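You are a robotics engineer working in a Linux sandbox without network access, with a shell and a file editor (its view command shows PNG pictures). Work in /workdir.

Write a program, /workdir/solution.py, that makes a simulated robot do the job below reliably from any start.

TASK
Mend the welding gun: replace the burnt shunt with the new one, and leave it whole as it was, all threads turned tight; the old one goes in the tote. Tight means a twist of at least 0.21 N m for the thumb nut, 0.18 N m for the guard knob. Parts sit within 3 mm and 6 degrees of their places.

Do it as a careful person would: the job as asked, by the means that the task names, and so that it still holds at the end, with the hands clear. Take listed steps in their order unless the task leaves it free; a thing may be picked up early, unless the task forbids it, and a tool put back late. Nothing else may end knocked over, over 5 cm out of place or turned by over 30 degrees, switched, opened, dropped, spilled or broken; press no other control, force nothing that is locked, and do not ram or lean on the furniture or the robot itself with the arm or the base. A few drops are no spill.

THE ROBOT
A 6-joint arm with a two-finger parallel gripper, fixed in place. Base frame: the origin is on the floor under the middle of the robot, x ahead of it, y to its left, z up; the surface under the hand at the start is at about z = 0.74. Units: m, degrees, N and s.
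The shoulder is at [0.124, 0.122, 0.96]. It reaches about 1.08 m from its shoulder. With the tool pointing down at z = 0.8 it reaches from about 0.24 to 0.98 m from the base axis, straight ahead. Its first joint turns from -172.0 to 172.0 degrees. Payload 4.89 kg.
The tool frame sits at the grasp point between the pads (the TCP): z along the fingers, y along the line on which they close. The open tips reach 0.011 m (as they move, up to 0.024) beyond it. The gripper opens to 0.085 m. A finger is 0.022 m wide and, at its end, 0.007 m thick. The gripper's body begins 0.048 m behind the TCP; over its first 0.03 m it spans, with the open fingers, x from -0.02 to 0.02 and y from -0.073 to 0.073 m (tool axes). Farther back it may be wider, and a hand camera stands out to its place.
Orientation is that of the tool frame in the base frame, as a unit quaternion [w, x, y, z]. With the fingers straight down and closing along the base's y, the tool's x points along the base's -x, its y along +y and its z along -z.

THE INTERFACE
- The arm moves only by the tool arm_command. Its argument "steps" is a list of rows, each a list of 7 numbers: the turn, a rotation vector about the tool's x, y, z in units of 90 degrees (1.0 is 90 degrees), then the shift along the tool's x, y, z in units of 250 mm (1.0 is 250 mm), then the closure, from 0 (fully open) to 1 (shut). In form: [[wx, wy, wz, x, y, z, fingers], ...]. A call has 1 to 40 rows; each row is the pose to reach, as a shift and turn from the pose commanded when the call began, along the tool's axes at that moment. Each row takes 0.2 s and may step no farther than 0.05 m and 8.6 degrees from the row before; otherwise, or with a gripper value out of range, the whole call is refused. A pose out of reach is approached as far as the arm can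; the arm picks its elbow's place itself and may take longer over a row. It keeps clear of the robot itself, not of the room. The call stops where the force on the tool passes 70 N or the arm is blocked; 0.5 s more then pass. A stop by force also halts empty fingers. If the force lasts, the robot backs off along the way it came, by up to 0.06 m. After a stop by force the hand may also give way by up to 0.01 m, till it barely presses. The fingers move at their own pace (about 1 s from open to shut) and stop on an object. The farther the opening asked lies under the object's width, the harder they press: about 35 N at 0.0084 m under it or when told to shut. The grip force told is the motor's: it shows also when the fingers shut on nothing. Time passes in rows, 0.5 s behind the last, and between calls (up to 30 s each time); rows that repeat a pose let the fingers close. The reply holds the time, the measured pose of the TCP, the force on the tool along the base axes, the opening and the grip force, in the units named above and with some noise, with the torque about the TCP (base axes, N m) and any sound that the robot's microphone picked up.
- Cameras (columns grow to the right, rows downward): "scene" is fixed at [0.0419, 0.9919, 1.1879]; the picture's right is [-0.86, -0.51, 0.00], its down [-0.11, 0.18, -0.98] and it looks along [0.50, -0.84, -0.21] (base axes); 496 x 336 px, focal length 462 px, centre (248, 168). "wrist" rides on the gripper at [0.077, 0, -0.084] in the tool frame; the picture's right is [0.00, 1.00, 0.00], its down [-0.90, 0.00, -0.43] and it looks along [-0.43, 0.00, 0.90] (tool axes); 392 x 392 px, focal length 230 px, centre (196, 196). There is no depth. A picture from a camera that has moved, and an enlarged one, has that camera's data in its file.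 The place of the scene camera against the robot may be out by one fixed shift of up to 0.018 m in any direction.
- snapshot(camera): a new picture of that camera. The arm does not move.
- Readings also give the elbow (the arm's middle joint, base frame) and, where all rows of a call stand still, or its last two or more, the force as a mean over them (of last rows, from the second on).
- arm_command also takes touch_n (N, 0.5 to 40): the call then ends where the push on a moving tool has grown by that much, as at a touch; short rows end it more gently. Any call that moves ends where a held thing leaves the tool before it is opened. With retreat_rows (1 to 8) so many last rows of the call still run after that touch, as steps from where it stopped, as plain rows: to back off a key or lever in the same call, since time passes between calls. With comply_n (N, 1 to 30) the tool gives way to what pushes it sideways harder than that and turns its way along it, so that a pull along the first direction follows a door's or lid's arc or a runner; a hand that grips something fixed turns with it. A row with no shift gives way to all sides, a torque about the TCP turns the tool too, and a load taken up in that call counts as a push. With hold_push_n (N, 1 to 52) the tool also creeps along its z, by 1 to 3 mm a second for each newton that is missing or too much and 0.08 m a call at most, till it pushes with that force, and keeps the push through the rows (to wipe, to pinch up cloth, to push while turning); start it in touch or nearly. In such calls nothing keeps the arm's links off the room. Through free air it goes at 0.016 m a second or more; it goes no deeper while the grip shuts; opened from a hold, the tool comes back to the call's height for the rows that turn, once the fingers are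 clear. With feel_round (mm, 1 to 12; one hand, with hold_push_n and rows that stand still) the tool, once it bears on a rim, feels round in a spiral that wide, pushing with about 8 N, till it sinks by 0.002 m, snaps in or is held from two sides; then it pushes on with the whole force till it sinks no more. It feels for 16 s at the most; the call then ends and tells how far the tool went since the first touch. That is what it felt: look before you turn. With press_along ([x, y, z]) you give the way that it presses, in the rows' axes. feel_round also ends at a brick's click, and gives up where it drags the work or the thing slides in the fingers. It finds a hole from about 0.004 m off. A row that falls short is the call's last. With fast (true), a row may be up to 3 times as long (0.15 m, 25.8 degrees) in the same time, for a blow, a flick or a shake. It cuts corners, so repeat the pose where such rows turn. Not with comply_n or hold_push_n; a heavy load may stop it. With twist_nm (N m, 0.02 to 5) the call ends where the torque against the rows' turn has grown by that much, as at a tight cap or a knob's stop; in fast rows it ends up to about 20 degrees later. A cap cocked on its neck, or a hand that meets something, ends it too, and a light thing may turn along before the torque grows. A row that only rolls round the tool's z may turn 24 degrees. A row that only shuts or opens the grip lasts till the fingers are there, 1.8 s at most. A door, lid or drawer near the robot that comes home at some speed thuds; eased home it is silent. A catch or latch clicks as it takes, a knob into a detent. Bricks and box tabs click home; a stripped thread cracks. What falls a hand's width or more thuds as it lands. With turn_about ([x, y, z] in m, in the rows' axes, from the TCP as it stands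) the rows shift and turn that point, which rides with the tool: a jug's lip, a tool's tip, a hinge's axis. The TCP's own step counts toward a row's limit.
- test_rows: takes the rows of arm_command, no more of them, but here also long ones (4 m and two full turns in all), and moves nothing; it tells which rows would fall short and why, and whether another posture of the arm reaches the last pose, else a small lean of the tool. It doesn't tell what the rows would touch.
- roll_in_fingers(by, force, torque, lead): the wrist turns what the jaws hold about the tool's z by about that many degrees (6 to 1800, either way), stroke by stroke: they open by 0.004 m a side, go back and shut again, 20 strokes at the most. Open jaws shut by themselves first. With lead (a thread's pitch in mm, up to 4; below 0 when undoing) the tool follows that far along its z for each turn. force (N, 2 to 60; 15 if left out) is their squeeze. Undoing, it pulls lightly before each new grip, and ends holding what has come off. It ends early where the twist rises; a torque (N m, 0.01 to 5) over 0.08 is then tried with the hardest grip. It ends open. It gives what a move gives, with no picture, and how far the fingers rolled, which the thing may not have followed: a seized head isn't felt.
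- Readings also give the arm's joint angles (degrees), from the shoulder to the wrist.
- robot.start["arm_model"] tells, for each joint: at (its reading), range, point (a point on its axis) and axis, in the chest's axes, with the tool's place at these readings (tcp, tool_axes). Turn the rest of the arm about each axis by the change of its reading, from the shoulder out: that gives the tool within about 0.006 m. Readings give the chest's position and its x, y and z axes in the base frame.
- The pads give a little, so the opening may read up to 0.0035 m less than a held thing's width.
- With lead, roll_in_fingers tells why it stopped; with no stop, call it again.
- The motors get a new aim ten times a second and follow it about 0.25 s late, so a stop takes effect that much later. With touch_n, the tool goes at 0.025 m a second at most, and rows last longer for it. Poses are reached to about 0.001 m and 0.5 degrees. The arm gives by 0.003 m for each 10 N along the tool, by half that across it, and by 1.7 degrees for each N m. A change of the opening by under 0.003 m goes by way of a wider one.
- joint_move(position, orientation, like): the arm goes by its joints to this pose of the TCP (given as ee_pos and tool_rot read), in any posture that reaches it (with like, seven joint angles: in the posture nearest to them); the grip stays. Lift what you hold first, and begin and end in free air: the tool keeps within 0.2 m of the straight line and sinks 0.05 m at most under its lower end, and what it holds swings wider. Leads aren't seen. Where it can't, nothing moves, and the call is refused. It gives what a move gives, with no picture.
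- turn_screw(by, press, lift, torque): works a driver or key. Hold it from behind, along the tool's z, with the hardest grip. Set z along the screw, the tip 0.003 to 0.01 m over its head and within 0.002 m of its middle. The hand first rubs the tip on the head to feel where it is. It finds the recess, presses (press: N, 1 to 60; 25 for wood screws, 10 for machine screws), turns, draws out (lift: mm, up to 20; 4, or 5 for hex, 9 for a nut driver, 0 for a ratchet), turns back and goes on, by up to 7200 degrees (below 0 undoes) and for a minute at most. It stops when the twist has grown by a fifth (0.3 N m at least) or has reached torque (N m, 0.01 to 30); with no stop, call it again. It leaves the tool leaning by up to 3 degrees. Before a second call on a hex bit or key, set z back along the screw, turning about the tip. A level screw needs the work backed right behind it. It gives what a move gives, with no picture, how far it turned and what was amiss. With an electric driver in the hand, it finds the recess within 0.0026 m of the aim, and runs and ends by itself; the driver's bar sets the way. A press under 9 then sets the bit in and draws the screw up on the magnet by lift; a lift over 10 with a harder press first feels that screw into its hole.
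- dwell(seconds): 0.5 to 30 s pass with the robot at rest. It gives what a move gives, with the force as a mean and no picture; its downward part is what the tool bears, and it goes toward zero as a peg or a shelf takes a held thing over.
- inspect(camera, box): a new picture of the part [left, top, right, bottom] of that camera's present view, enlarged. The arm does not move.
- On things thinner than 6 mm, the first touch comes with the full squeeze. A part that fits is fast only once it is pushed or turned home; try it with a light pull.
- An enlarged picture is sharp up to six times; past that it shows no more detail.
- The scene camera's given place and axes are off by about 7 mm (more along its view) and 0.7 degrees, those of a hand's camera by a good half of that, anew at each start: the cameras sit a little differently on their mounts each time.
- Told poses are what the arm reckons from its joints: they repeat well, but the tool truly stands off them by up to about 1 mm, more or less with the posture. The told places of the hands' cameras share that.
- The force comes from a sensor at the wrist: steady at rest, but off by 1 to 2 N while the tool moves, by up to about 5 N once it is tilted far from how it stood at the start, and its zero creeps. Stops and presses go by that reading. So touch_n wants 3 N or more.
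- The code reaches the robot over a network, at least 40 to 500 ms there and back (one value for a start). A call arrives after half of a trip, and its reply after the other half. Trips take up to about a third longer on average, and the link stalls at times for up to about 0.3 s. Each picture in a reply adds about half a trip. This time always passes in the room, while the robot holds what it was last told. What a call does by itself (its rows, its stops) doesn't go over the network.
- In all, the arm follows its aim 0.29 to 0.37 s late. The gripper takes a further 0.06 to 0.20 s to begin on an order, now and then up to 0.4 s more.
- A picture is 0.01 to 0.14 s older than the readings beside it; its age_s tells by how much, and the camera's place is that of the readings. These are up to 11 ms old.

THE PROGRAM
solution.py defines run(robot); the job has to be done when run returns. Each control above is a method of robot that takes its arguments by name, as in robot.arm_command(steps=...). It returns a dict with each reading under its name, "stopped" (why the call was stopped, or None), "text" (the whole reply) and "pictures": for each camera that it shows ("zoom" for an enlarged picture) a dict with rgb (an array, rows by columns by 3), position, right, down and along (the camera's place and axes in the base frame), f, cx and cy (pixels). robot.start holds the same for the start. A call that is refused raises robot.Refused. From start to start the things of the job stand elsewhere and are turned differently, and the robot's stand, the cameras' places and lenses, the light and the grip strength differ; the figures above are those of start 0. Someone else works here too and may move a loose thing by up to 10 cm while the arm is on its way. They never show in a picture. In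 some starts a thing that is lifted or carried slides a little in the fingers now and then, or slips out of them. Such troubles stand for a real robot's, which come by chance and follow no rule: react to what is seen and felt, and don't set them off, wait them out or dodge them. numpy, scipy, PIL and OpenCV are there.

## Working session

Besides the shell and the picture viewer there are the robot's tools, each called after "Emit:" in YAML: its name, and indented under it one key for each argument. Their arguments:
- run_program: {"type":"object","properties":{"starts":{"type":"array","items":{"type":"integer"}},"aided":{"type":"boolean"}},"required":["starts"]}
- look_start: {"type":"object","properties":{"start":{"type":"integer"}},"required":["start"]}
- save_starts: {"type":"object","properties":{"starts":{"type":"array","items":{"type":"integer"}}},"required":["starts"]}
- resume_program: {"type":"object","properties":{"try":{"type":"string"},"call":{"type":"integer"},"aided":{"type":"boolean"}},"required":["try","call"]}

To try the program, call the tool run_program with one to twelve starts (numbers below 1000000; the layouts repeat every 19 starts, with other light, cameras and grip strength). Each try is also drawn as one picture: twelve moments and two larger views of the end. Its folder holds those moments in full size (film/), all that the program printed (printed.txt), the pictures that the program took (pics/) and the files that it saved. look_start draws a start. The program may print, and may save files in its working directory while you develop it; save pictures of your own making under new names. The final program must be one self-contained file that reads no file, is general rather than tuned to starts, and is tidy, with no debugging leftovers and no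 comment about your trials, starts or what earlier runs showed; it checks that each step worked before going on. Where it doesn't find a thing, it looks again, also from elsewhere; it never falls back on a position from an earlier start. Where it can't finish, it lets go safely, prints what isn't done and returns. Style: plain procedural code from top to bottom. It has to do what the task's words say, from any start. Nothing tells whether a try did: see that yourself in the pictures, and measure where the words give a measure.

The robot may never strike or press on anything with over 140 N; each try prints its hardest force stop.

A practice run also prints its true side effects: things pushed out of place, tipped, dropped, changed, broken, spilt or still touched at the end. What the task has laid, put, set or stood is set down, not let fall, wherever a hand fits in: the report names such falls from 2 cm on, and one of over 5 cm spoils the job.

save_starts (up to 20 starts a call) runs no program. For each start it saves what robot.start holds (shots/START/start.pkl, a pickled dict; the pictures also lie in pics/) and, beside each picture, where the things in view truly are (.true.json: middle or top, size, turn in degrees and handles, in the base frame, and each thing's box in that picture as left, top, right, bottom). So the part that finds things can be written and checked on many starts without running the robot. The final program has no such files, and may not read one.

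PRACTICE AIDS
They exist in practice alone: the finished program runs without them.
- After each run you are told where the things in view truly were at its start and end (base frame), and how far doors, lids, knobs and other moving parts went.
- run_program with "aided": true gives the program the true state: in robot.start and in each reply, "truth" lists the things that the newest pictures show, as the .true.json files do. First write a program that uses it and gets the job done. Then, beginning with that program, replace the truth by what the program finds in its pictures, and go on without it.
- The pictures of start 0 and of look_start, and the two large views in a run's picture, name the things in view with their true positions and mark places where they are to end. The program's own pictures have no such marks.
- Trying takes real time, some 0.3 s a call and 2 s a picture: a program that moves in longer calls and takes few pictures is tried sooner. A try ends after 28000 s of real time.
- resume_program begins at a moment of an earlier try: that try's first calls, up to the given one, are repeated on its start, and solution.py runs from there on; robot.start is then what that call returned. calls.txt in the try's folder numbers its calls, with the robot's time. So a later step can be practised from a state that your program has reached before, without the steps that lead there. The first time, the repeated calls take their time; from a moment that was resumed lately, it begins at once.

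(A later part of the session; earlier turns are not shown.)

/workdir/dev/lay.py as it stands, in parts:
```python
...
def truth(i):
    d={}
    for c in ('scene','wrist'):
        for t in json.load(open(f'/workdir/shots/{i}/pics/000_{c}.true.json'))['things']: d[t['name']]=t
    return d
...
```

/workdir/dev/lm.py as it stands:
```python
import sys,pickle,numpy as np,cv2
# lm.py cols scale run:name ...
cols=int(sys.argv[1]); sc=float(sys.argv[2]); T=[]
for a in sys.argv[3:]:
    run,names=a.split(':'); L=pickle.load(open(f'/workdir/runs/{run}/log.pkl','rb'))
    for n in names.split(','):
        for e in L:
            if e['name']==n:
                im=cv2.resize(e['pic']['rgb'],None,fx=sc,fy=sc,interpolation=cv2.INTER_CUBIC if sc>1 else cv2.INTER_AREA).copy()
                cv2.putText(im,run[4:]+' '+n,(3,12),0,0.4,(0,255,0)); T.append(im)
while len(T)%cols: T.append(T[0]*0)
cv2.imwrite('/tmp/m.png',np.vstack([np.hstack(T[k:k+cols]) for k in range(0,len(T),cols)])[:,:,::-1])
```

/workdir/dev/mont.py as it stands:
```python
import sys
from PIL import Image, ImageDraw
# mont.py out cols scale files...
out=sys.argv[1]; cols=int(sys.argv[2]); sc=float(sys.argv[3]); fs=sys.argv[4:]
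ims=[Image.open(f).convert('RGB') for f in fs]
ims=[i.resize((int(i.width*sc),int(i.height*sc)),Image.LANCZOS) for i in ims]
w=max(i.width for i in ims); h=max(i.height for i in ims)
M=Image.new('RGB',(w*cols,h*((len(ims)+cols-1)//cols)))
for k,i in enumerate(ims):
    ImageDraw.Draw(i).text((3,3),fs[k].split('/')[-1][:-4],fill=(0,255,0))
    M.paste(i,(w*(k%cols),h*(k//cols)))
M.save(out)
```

View /tmp/m.png

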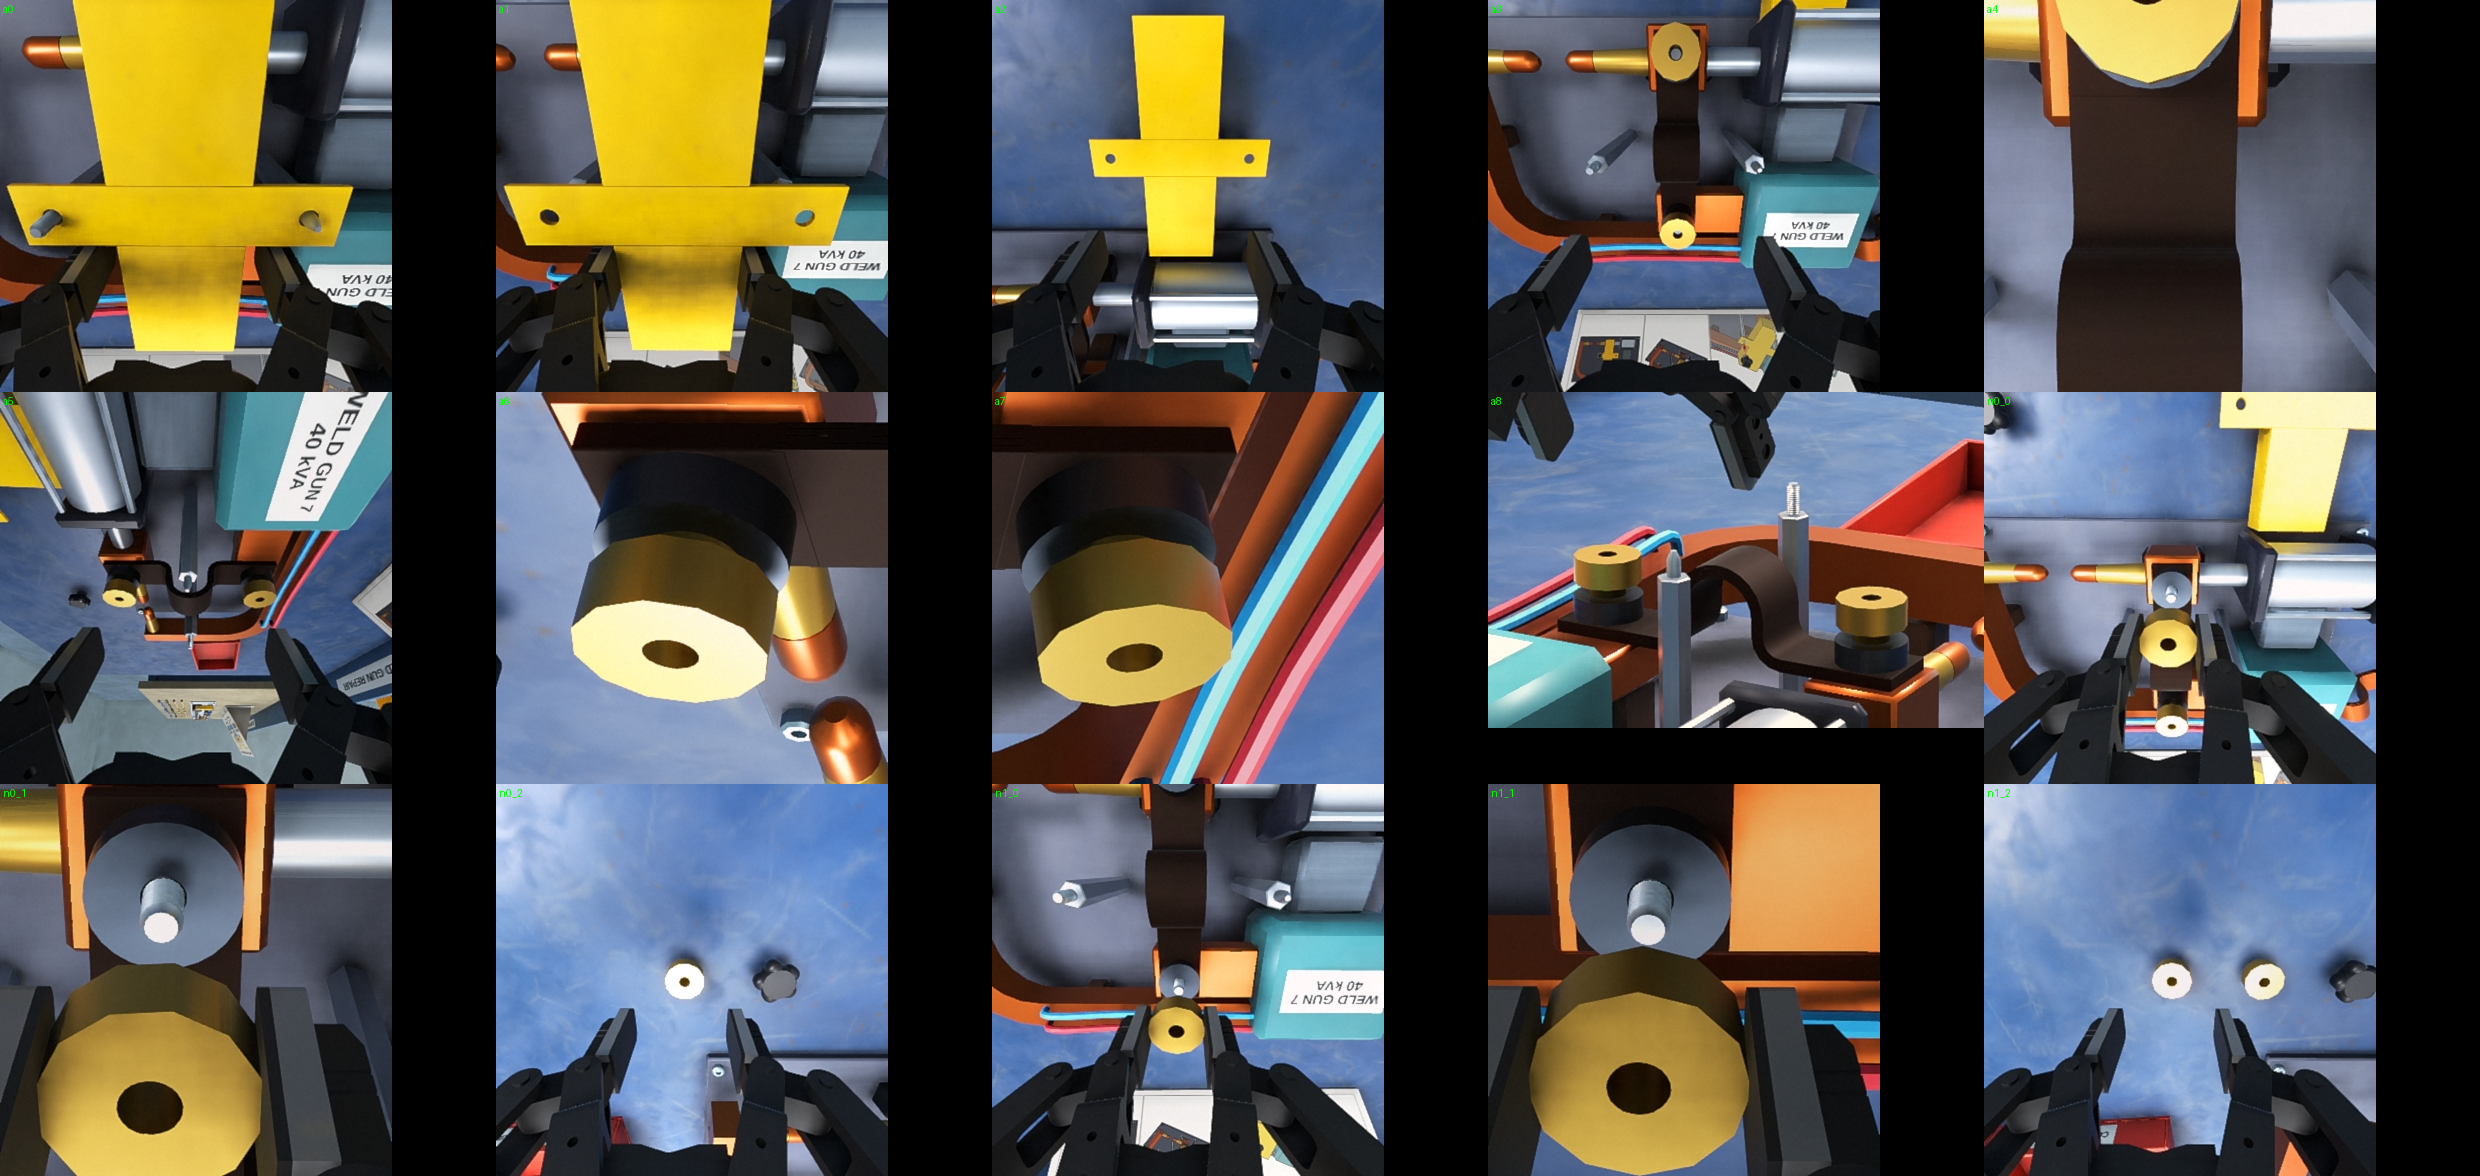

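```bash
cd /workdir; python dev/mont.py /tmp/m2.png 5 1 $(ls runs/007_start0/n*.png runs/007_start0/w*.png runs/004_start0/a*.png| head -20); python dev/lm.py 6 0.8 012_start4:over0,over1,shunt0,shunt_open,h0,tote 012_start15:over0,over1,shunt0,shunt_open,cal1,tote 012_start1:over0,over1,shunt0,shunt_open,h0,tote 012_start18:over0,over1,shunt0,shunt_open,h2,tote
```

```text
(no output)
```

View /tmp/m2.png

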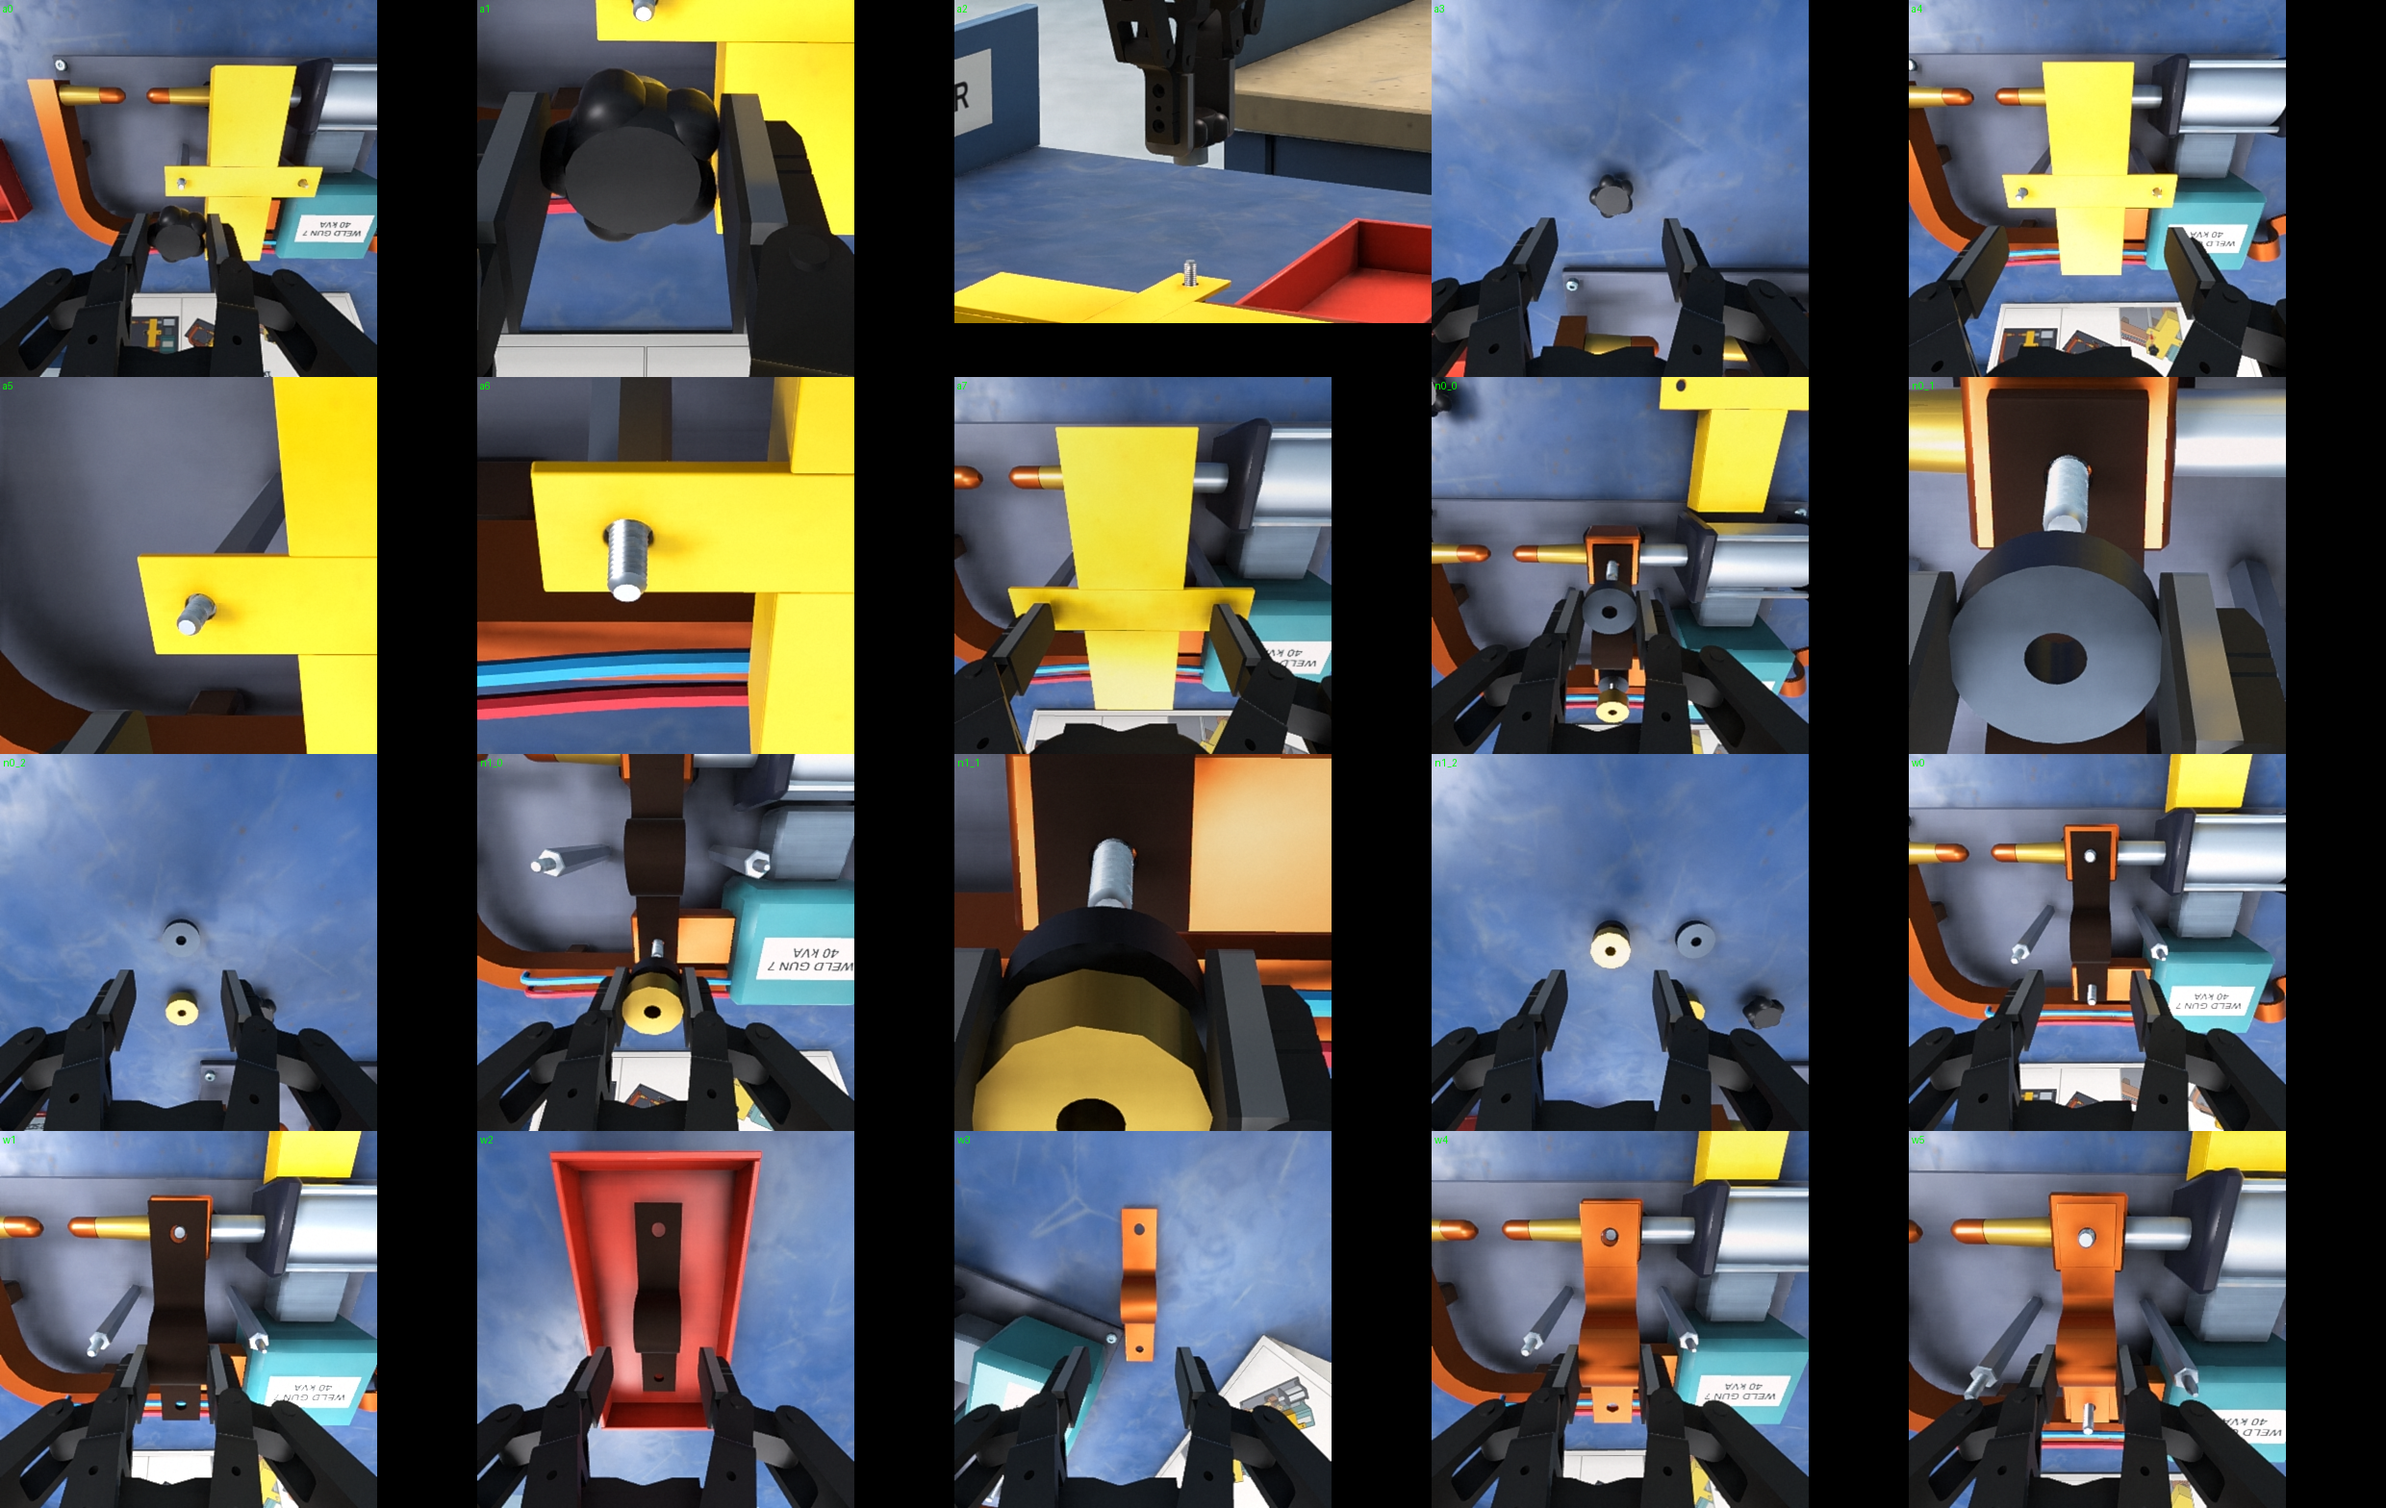

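View /tmp/m.png

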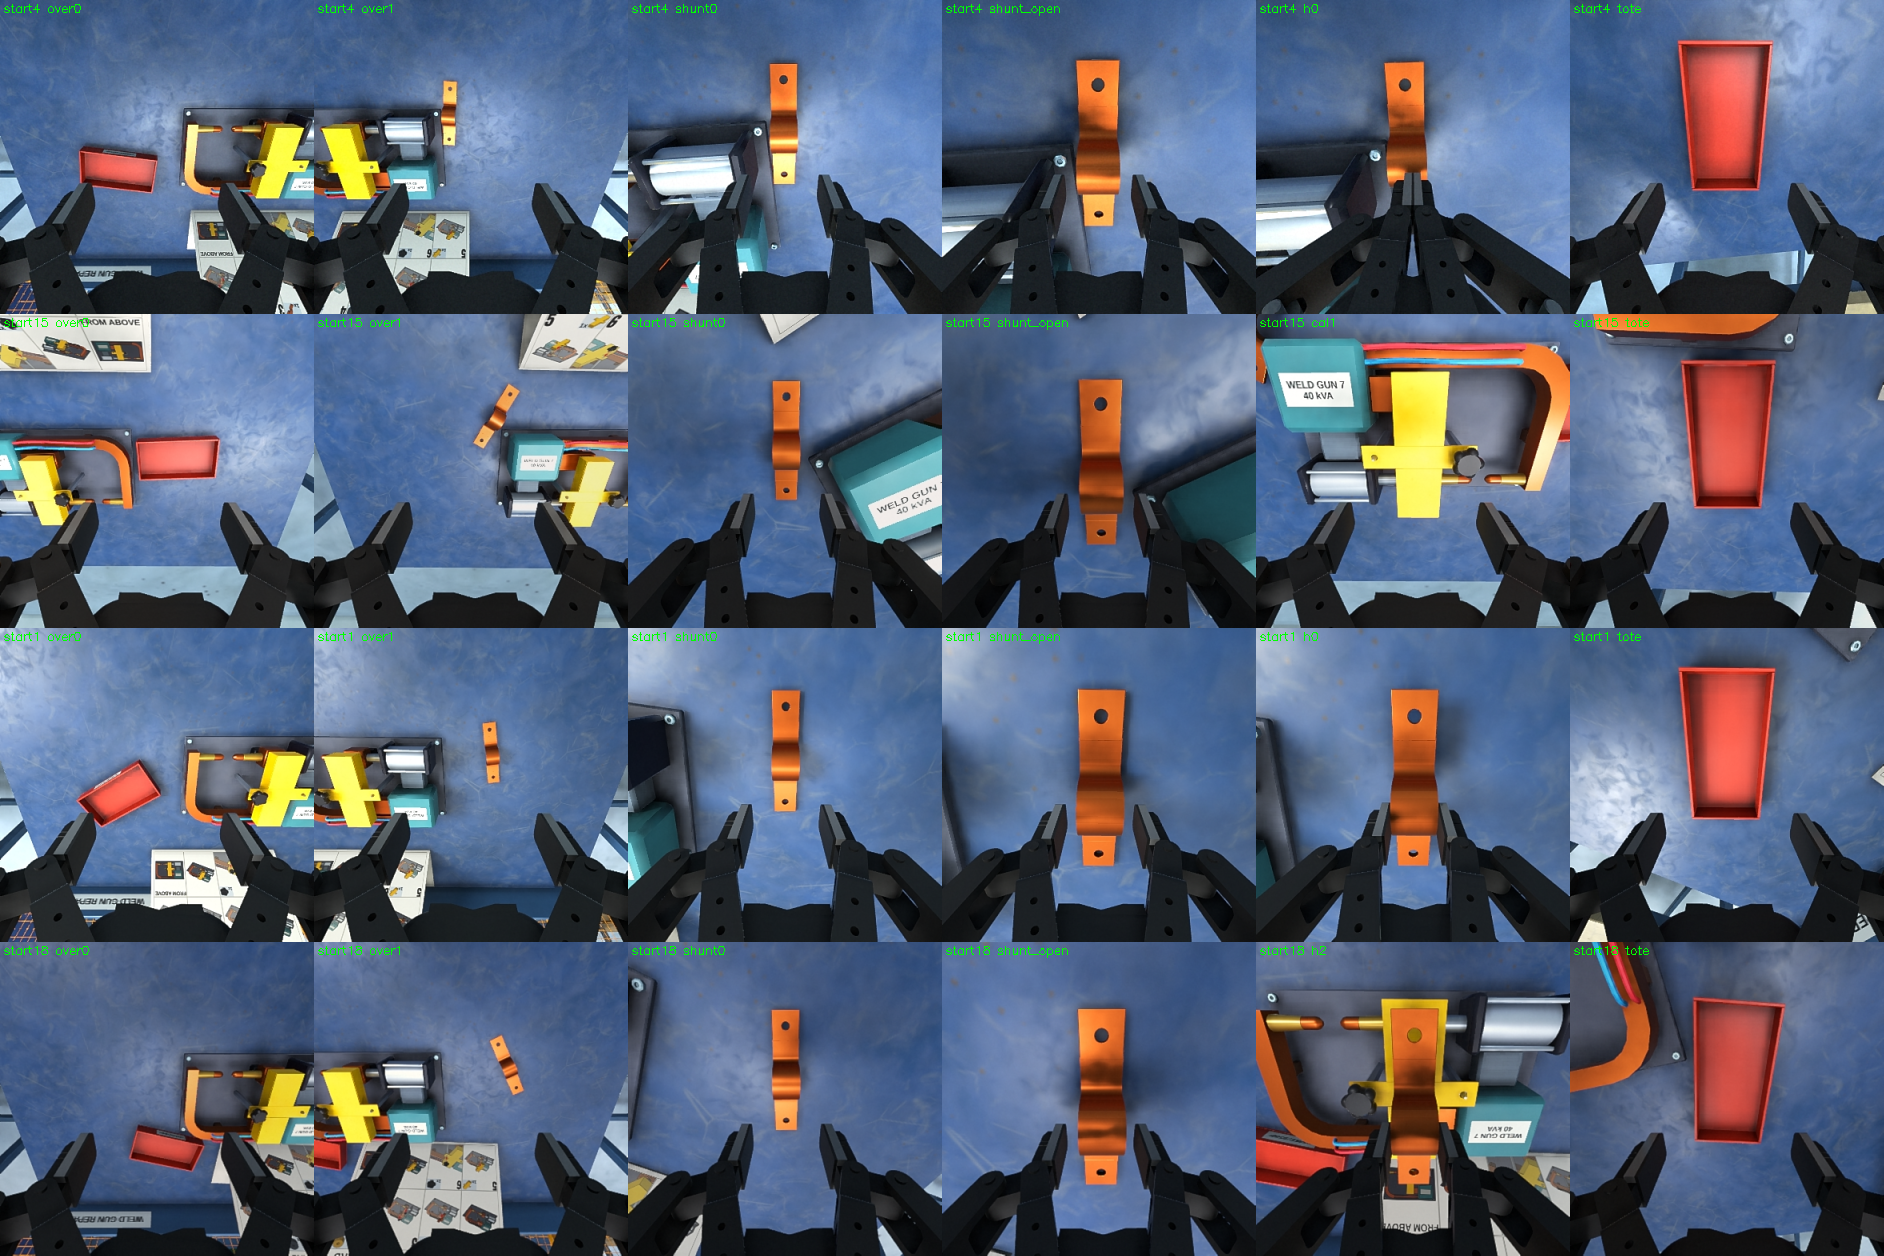

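```bash
cd /workdir/dev; python - <<'E'
import pickle,numpy as np,cv2
from lay import truth
from scipy.spatial.transform import Rotation as Rot
T=[]
for i in range(19):
    s=pickle.load(open(f'/workdir/shots/{i}/start.pkl','rb')); q=s['tool_rot']; R=Rot.from_quat([*q[1:],q[0]]).as_matrix(); p=s['pictures']['wrist']
    g=truth(i)['shunt guard']
    print(i,s['ee_pos'],s['tool_rot'],s['chest position'],s['arm_model']['point'][0],np.round(R.T@(np.array(p['position'])-s['ee_pos']),4),np.round(R.T@p['along'],3),round(p['f'],1),g['centre'],g['yaw']+90)
    T.append(cv2.resize(p['rgb'],(294,294),interpolation=cv2.INTER_AREA))
T.append(T[0]*0)
cv2.imwrite('/tmp/m2.png',np.vstack([np.hstack(T[k:k+7]+[T[-1]]*(7-len(T[k:k+7]))) for k in range(0,20,7)])[:,:,::-1])
E
python meas2.py; cd ..; tail -30 runs/011_start0/printed.txt | cut -c1-330; ls runs/011_start0
```

```text
0 [0.5646, -0.1152, 1.1227] [0.0, 0.0, 1.0, 0.0] [-0.0, -0.0, 0.96] [0.06, 0.0, 0.0] [ 0.0767  0.0005 -0.0841] [-0.43   0.001  0.903] 230.3 [0.61, 0.0, 0.844] 0.0
1 [0.0572, 0.526, 1.1446] [0.0, 0.0, 1.0, 0.0] [0.0001, -0.0, 0.9602] [0.06, 0.0, 0.0] [ 0.077  -0.0007 -0.0841] [-0.43   0.001  0.903] 230.3 [0.431, 0.502, 0.844] 45.0
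2 [0.3101, 0.467, 1.1338] [0.0, 0.0, 1.0, 0.0] [-0.0, -0.0, 0.9599] [0.06, 0.0, 0.0] [ 0.077  -0.0001 -0.0841] [-0.432  0.001  0.902] 230.3 [0.467, 0.467, 0.844] 45.0
3 [0.404, -0.2094, 1.1286] [0.0, 0.0, 1.0, 0.0] [0.0002, 0.0, 0.9601] [0.06, 0.0, 0.0] [ 0.0768 -0.0003 -0.0842] [-0.429 -0.002  0.903] 230.3 [0.66, -0.15, 0.844] 0.0
4 [0.5575, 0.0584, 1.0591] [0.0, 0.0, 1.0, 0.0] [-0.0002, 0.0002, 0.96] [0.06, 0.0, 0.0] [ 0.0772  0.     -0.0846] [-0.43  -0.002  0.903] 230.3 [0.61, 0.1, 0.844] 0.0
5 [0.414, 0.1695, 1.0795] [0.001, 0.0, 1.0, 0.0] [0.0001, 0.0, 0.9601] [0.06, 0.0, 0.0] [ 0.077  -0.0007 -0.0842] [-0.431  0.001  0.903] 230.3 [0.361, 0.573, 0.844] 45.0
6 [0.606, -0.1605, 1.1433] [0.0, 0.0, 1.0, 0.0] [-0.0001, -0.0, 0.96] [0.06, 0.0, 0.0] [ 0.0779 -0.0003 -0.0837] [-0.431 -0.     0.902] 230.3 [0.61, -0.05, 0.844] 0.0
7 [0.5542, 0.0823, 1.0766] [0.0, -0.001, 1.0, 0.0] [0.0001, -0.0, 0.9599] [0.06, 0.0, 0.0] [ 0.0769  0.0005 -0.0844] [-0.43  -0.002  0.903] 230.3 [0.537, 0.538, 0.844] 45.0
8 [0.5295, 0.1841, 1.0595] [0.0, 0.0, 1.0, 0.0] [-0.0001, -0.0, 0.96] [0.06, 0.0, 0.0] [ 0.0773 -0.0003 -0.0838] [-0.431 -0.     0.902] 230.3 [0.396, 0.537, 0.844] 45.0
9 [0.2203, 0.562, 1.112] [-0.001, -0.001, 1.0, 0.0] [0.0001, -0.0001, 0.96] [0.06, 0.0, 0.0] [ 0.0768  0.0004 -0.084 ] [-0.429 -0.     0.903] 230.3 [0.502, 0.502, 0.844] 45.0
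10 [0.4585, -0.1816, 1.1301] [0.0, 0.0, 1.0, 0.0] [0.0001, -0.0, 0.9599] [0.06, 0.0, 0.0] [ 0.0764  0.0004 -0.0841] [-0.431  0.     0.902] 230.3 [0.502, -0.502, 0.844] -45.0
11 [0.2586, 0.5626, 1.1186] [0.0, -0.001, 1.0, 0.0] [-0.0, -0.0, 0.9601] [0.06, 0.0, 0.0] [ 0.0768  0.0004 -0.0841] [-0.43  -0.001  0.903] 230.3 [0.396, 0.608, 0.844] 45.0
12 [0.4537, 0.2296, 1.1366] [0.001, 0.0, 1.0, 0.0] [0.0002, 0.0, 0.9601] [0.06, 0.0, 0.0] [ 0.0769 -0.0003 -0.084 ] [-0.43  -0.001  0.903] 230.3 [0.467, 0.537, 0.844] 45.0
13 [0.0868, 0.5532, 1.1077] [0.001, 0.001, 1.0, 0.001] [-0.0001, -0.0, 0.9599] [0.06, 0.0, 0.0] [ 0.0766  0.0004 -0.084 ] [-0.43  -0.001  0.903] 230.3 [0.537, 0.467, 0.844] 45.0
14 [0.0595, 0.5824, 1.0862] [0.0, 0.0, 1.0, 0.0] [-0.0002, 0.0, 0.96] [0.06, 0.0, 0.0] [ 0.0768  0.0002 -0.0844] [-0.431 -0.001  0.902] 230.3 [0.467, 0.537, 0.844] 45.0
15 [0.0388, 0.559, 1.0984] [-0.001, 0.001, 1.0, 0.0] [0.0, -0.0, 0.96] [0.06, 0.0, 0.0] [ 0.0766  0.     -0.084 ] [-0.431  0.001  0.902] 230.3 [0.559, 0.559, 0.844] 225.0
16 [0.1741, 0.4715, 1.1488] [-0.002, -0.002, 1.0, 0.0] [-0.0, 0.0, 0.96] [0.06, 0.0, 0.0] [ 0.0775  0.0001 -0.0838] [-0.433 -0.002  0.901] 230.3 [0.573, 0.502, 0.844] 45.0
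17 [0.5337, 0.023, 1.0682] [-0.001, -0.001, 1.0, -0.001] [0.0001, 0.0001, 0.9601] [0.06, 0.0, 0.0] [ 0.0771  0.0005 -0.084 ] [-0.43  -0.001  0.903] 230.3 [0.61, -0.05, 0.844] 0.0
18 [0.5444, -0.1322, 1.1348] [0.001, 0.0, 1.0, 0.0] [0.0002, -0.0002, 0.9598] [0.06, 0.0, 0.0] [ 0.0767 -0.0004 -0.0846] [-0.43   0.     0.903] 230.3 [0.76, 0.05, 0.844] 0.0
knob top (array([609.66, -51.79,  12.81]), np.float64(0.4), np.int64(46))
nut (array([5.4475e+02, 3.4000e-01, 1.4830e+01]), np.float64(0.27), np.int64(70)) (array([5.447e+02, 3.600e-01, 4.180e+00]), np.float64(0.07), np.int64(72))
nut (array([674.86,   1.18,  15.07]), np.float64(0.19), np.int64(68)) (array([674.78,   1.21,   3.84]), np.float64(0.06), np.int64(55))
washer (array([544.68,   1.12,  15.55]), np.float64(0.17), np.int64(63)) tip (array([544.65,   1.12,   3.06]), np.float64(0.11), np.int64(72))
washer (array([674.69,   0.77,  15.52]), np.float64(0.17), np.int64(54)) tip (array([674.68,   0.76,   3.06]), np.float64(0.09), np.int64(72))
held washer (array([545.4 ,   1.06,  15.57]), np.float64(0.32), np.int64(64)) (array([545.35,   1.06,   4.51]), np.float64(0.07), np.int64(72))
guard holes (array([609.79, -50.79,   3.74]), np.float64(0.14), np.int64(72)) (array([608.93,  53.35,   3.85]), np.float64(0.08), np.int64(72))
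m6 tip (array([609.76, -50.82,   2.04]), np.float64(0.06), np.int64(72))
shunt holes [(array([197.04, 739.05,   4.64]), np.float64(0.08), np.int64(72)), (array([118.43, 635.75,   4.96]), np.float64(0.09), np.int64(72))]
shunt holes [(array([710.19, 183.23,   4.55]), np.float64(0.09), np.int64(72)), (array([580.56, 181.56,   4.9 ]), np.float64(0.07), np.int64(72))]
 t1130.5 | p[0.5447, 0.0002, 0.8531] | q[-0.001, 0.26, 0.966, -0.001] | F[0.1, 0.6, 1.0] | mF[0.03, 0.38, 1.1] | T[-0.09, 0.03, 0.0] | o0.0447 | grip_F0.0
 t1132.1 | p[0.5446, 0.0, 0.8532] | q[-0.001, 0.26, 0.966, -0.002] | F[1.0, 0.0, 1.2] | mF[0.0, 0.05, 1.27] | T[0.0, 0.09, 0.04] | o0.03 | grip_F34.2
yaw 148.3 Tz [0.28, -0.05, 0.13] F [-0.1, 0.9, 0.9] o 0.03 None [(-159.0, [0.545, 0.0, 0.835])] []
yaw 146.6 Tz [0.26, 0.22, 0.18] F [0.1, 0.4, 0.7] o 0.03 None [(-160.0, [0.545, 0.0, 0.835])] []
yaw 144.4 Tz [0.23, 0.16, 0.07] F [0.5, 0.0, 0.8] o 0.03 None [(-160.0, [0.545, 0.0, 0.835])] []
yaw 142.5 Tz [0.17, 0.15, 0.12] F [-0.7, 3.1, 0.8] o 0.03 None [(-160.0, [0.545, 0.0, 0.835])] []
yaw 150.0 Tz [-0.08, -0.02, 0.06] F [-1.3, 3.4, -0.1] o 0.03 None [(-159.0, [0.545, 0.0, 0.835])] []
yaw 152.6 Tz [-0.17, 0.03, 0.14] F [0.4, 1.0, -1.5] o 0.0297 None [(-159.0, [0.545, 0.0, 0.835])] []
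yaw 155.9 Tz [-0.12, 0.02, 0.19] F [-0.5, 0.7, -0.9] o 0.0297 None [(-159.0, [0.545, 0.0, 0.835])] []
yaw 158.8 Tz [-0.1, -0.01, 0.07] F [-1.6, 0.3, -0.3] o 0.0291 None [(-159.0, [0.545, 0.0, 0.835])] []
yaw 162.1 Tz [-0.06, 0.18, 0.09] F [0.5, 0.3, -0.6] o 0.0288 None [(-159.0, [0.545, 0.0, 0.835])] []
yaw 164.5 Tz [-0.21, -0.1, -0.21] F [0.8, 1.3, -2.2] o 0.0285 None [(-159.0, [0.545, 0.0, 0.835])] []
yaw -165.1 Tz [-0.03, -0.01, -0.01] F [0.1, 0.4, -0.9] o 0.0285 None [(-129.0, [0.545, 0.0, 0.835])] []
yaw -170.8 Tz [0.09, 0.06, 0.03] F [-0.1, 0.2, -1.2] o 0.0285 None [(-135.0, [0.545, 0.0, 0.835])] []
yaw -176.8 Tz [0.03, 0.17, 0.16] F [0.0, 0.2, -1.4] o 0.0285 None [(-141.0, [0.545, 0.0, 0.835])] []
yaw 177.4 Tz [0.09, -0.04, 0.0] F [0.0, -1.5, -1.5] o 0.0285 None [(-147.0, [0.545, 0.0, 0.835])] []
yaw 171.6 Tz [0.16, 0.07, 0.23] F [-1.4, -0.5, -0.1] o 0.0285 None [(-152.0, [0.545, 0.0, 0.835])] []
yaw 165.6 Tz [0.36, 0.05, 0.28] F [-0.5, 0.3, -1.1] o 0.0288 None [(-157.0, [0.545, 0.0, 0.835])] []
yaw 160.0 Tz [0.58, 0.25, 0.45] F [0.4, 0.2, -5.3] o 0.0288 None [(-162.0, [0.545, 0.0, 0.835])] []
yaw 154.1 Tz [0.59, 0.29, 0.4] F [0.4, 0.0, -2.0] o 0.0291 None [(-166.0, [0.545, 0.0, 0.835])] []
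yaw 148.0 Tz [0.37, 0.29, 0.06] F [-1.0, -0.2, -3.3] o 0.0297 None [(-166.0, [0.545, 0.0, 0.835])] []
yaw 141.5 Tz [0.28, 0.11, 0.13] F [1.8, -2.6, -5.5] o 0.03 None [(-166.0, [0.545, 0.0, 0.835])] []
yaw 135.5 Tz [0.16, -0.02, 0.01] F [1.2, -0.6, -5.2] o 0.0297 None [(-166.0, [0.545, 0.0, 0.835])] []
yaw 129.1 Tz [0.12, -0.04, -0.2] F [-0.2, 0.3, -4.6] o 0.0291 None [(-166.0, [0.545, 0.0, 0.835])] []
yaw 123.4 Tz [0.21, -0.04, -0.2] F [-0.1, 0.3, -4.8] o 0.0288 None [(-166.0, [0.545, 0.0, 0.835])] []
yaw 118.2 Tz [0.65, 0.3, 0.33] F [1.6, -0.4, -7.3] o 0.0288 None [(-167.0, [0.545, 0.0, 0.835])] []
yaw 111.9 Tz [0.33, 0.22, 0.26] F [-0.8, 0.2, -3.2] o 0.0297 None [(-168.0, [0.545, 0.0, 0.835])] []
 t1223.8 | p[0.5448, 0.0005, 0.8521] | q[-0.001, 0.56, 0.829, 0.0] | F[-0.8, 0.2, -3.2] | mF[0.0, 0.08, -4.75] | T[-0.05, 0.27, 0.33] | o0.0297 | grip_F35.2
calls.txt
film
film.png
pics
printed.txt
solution.py
```

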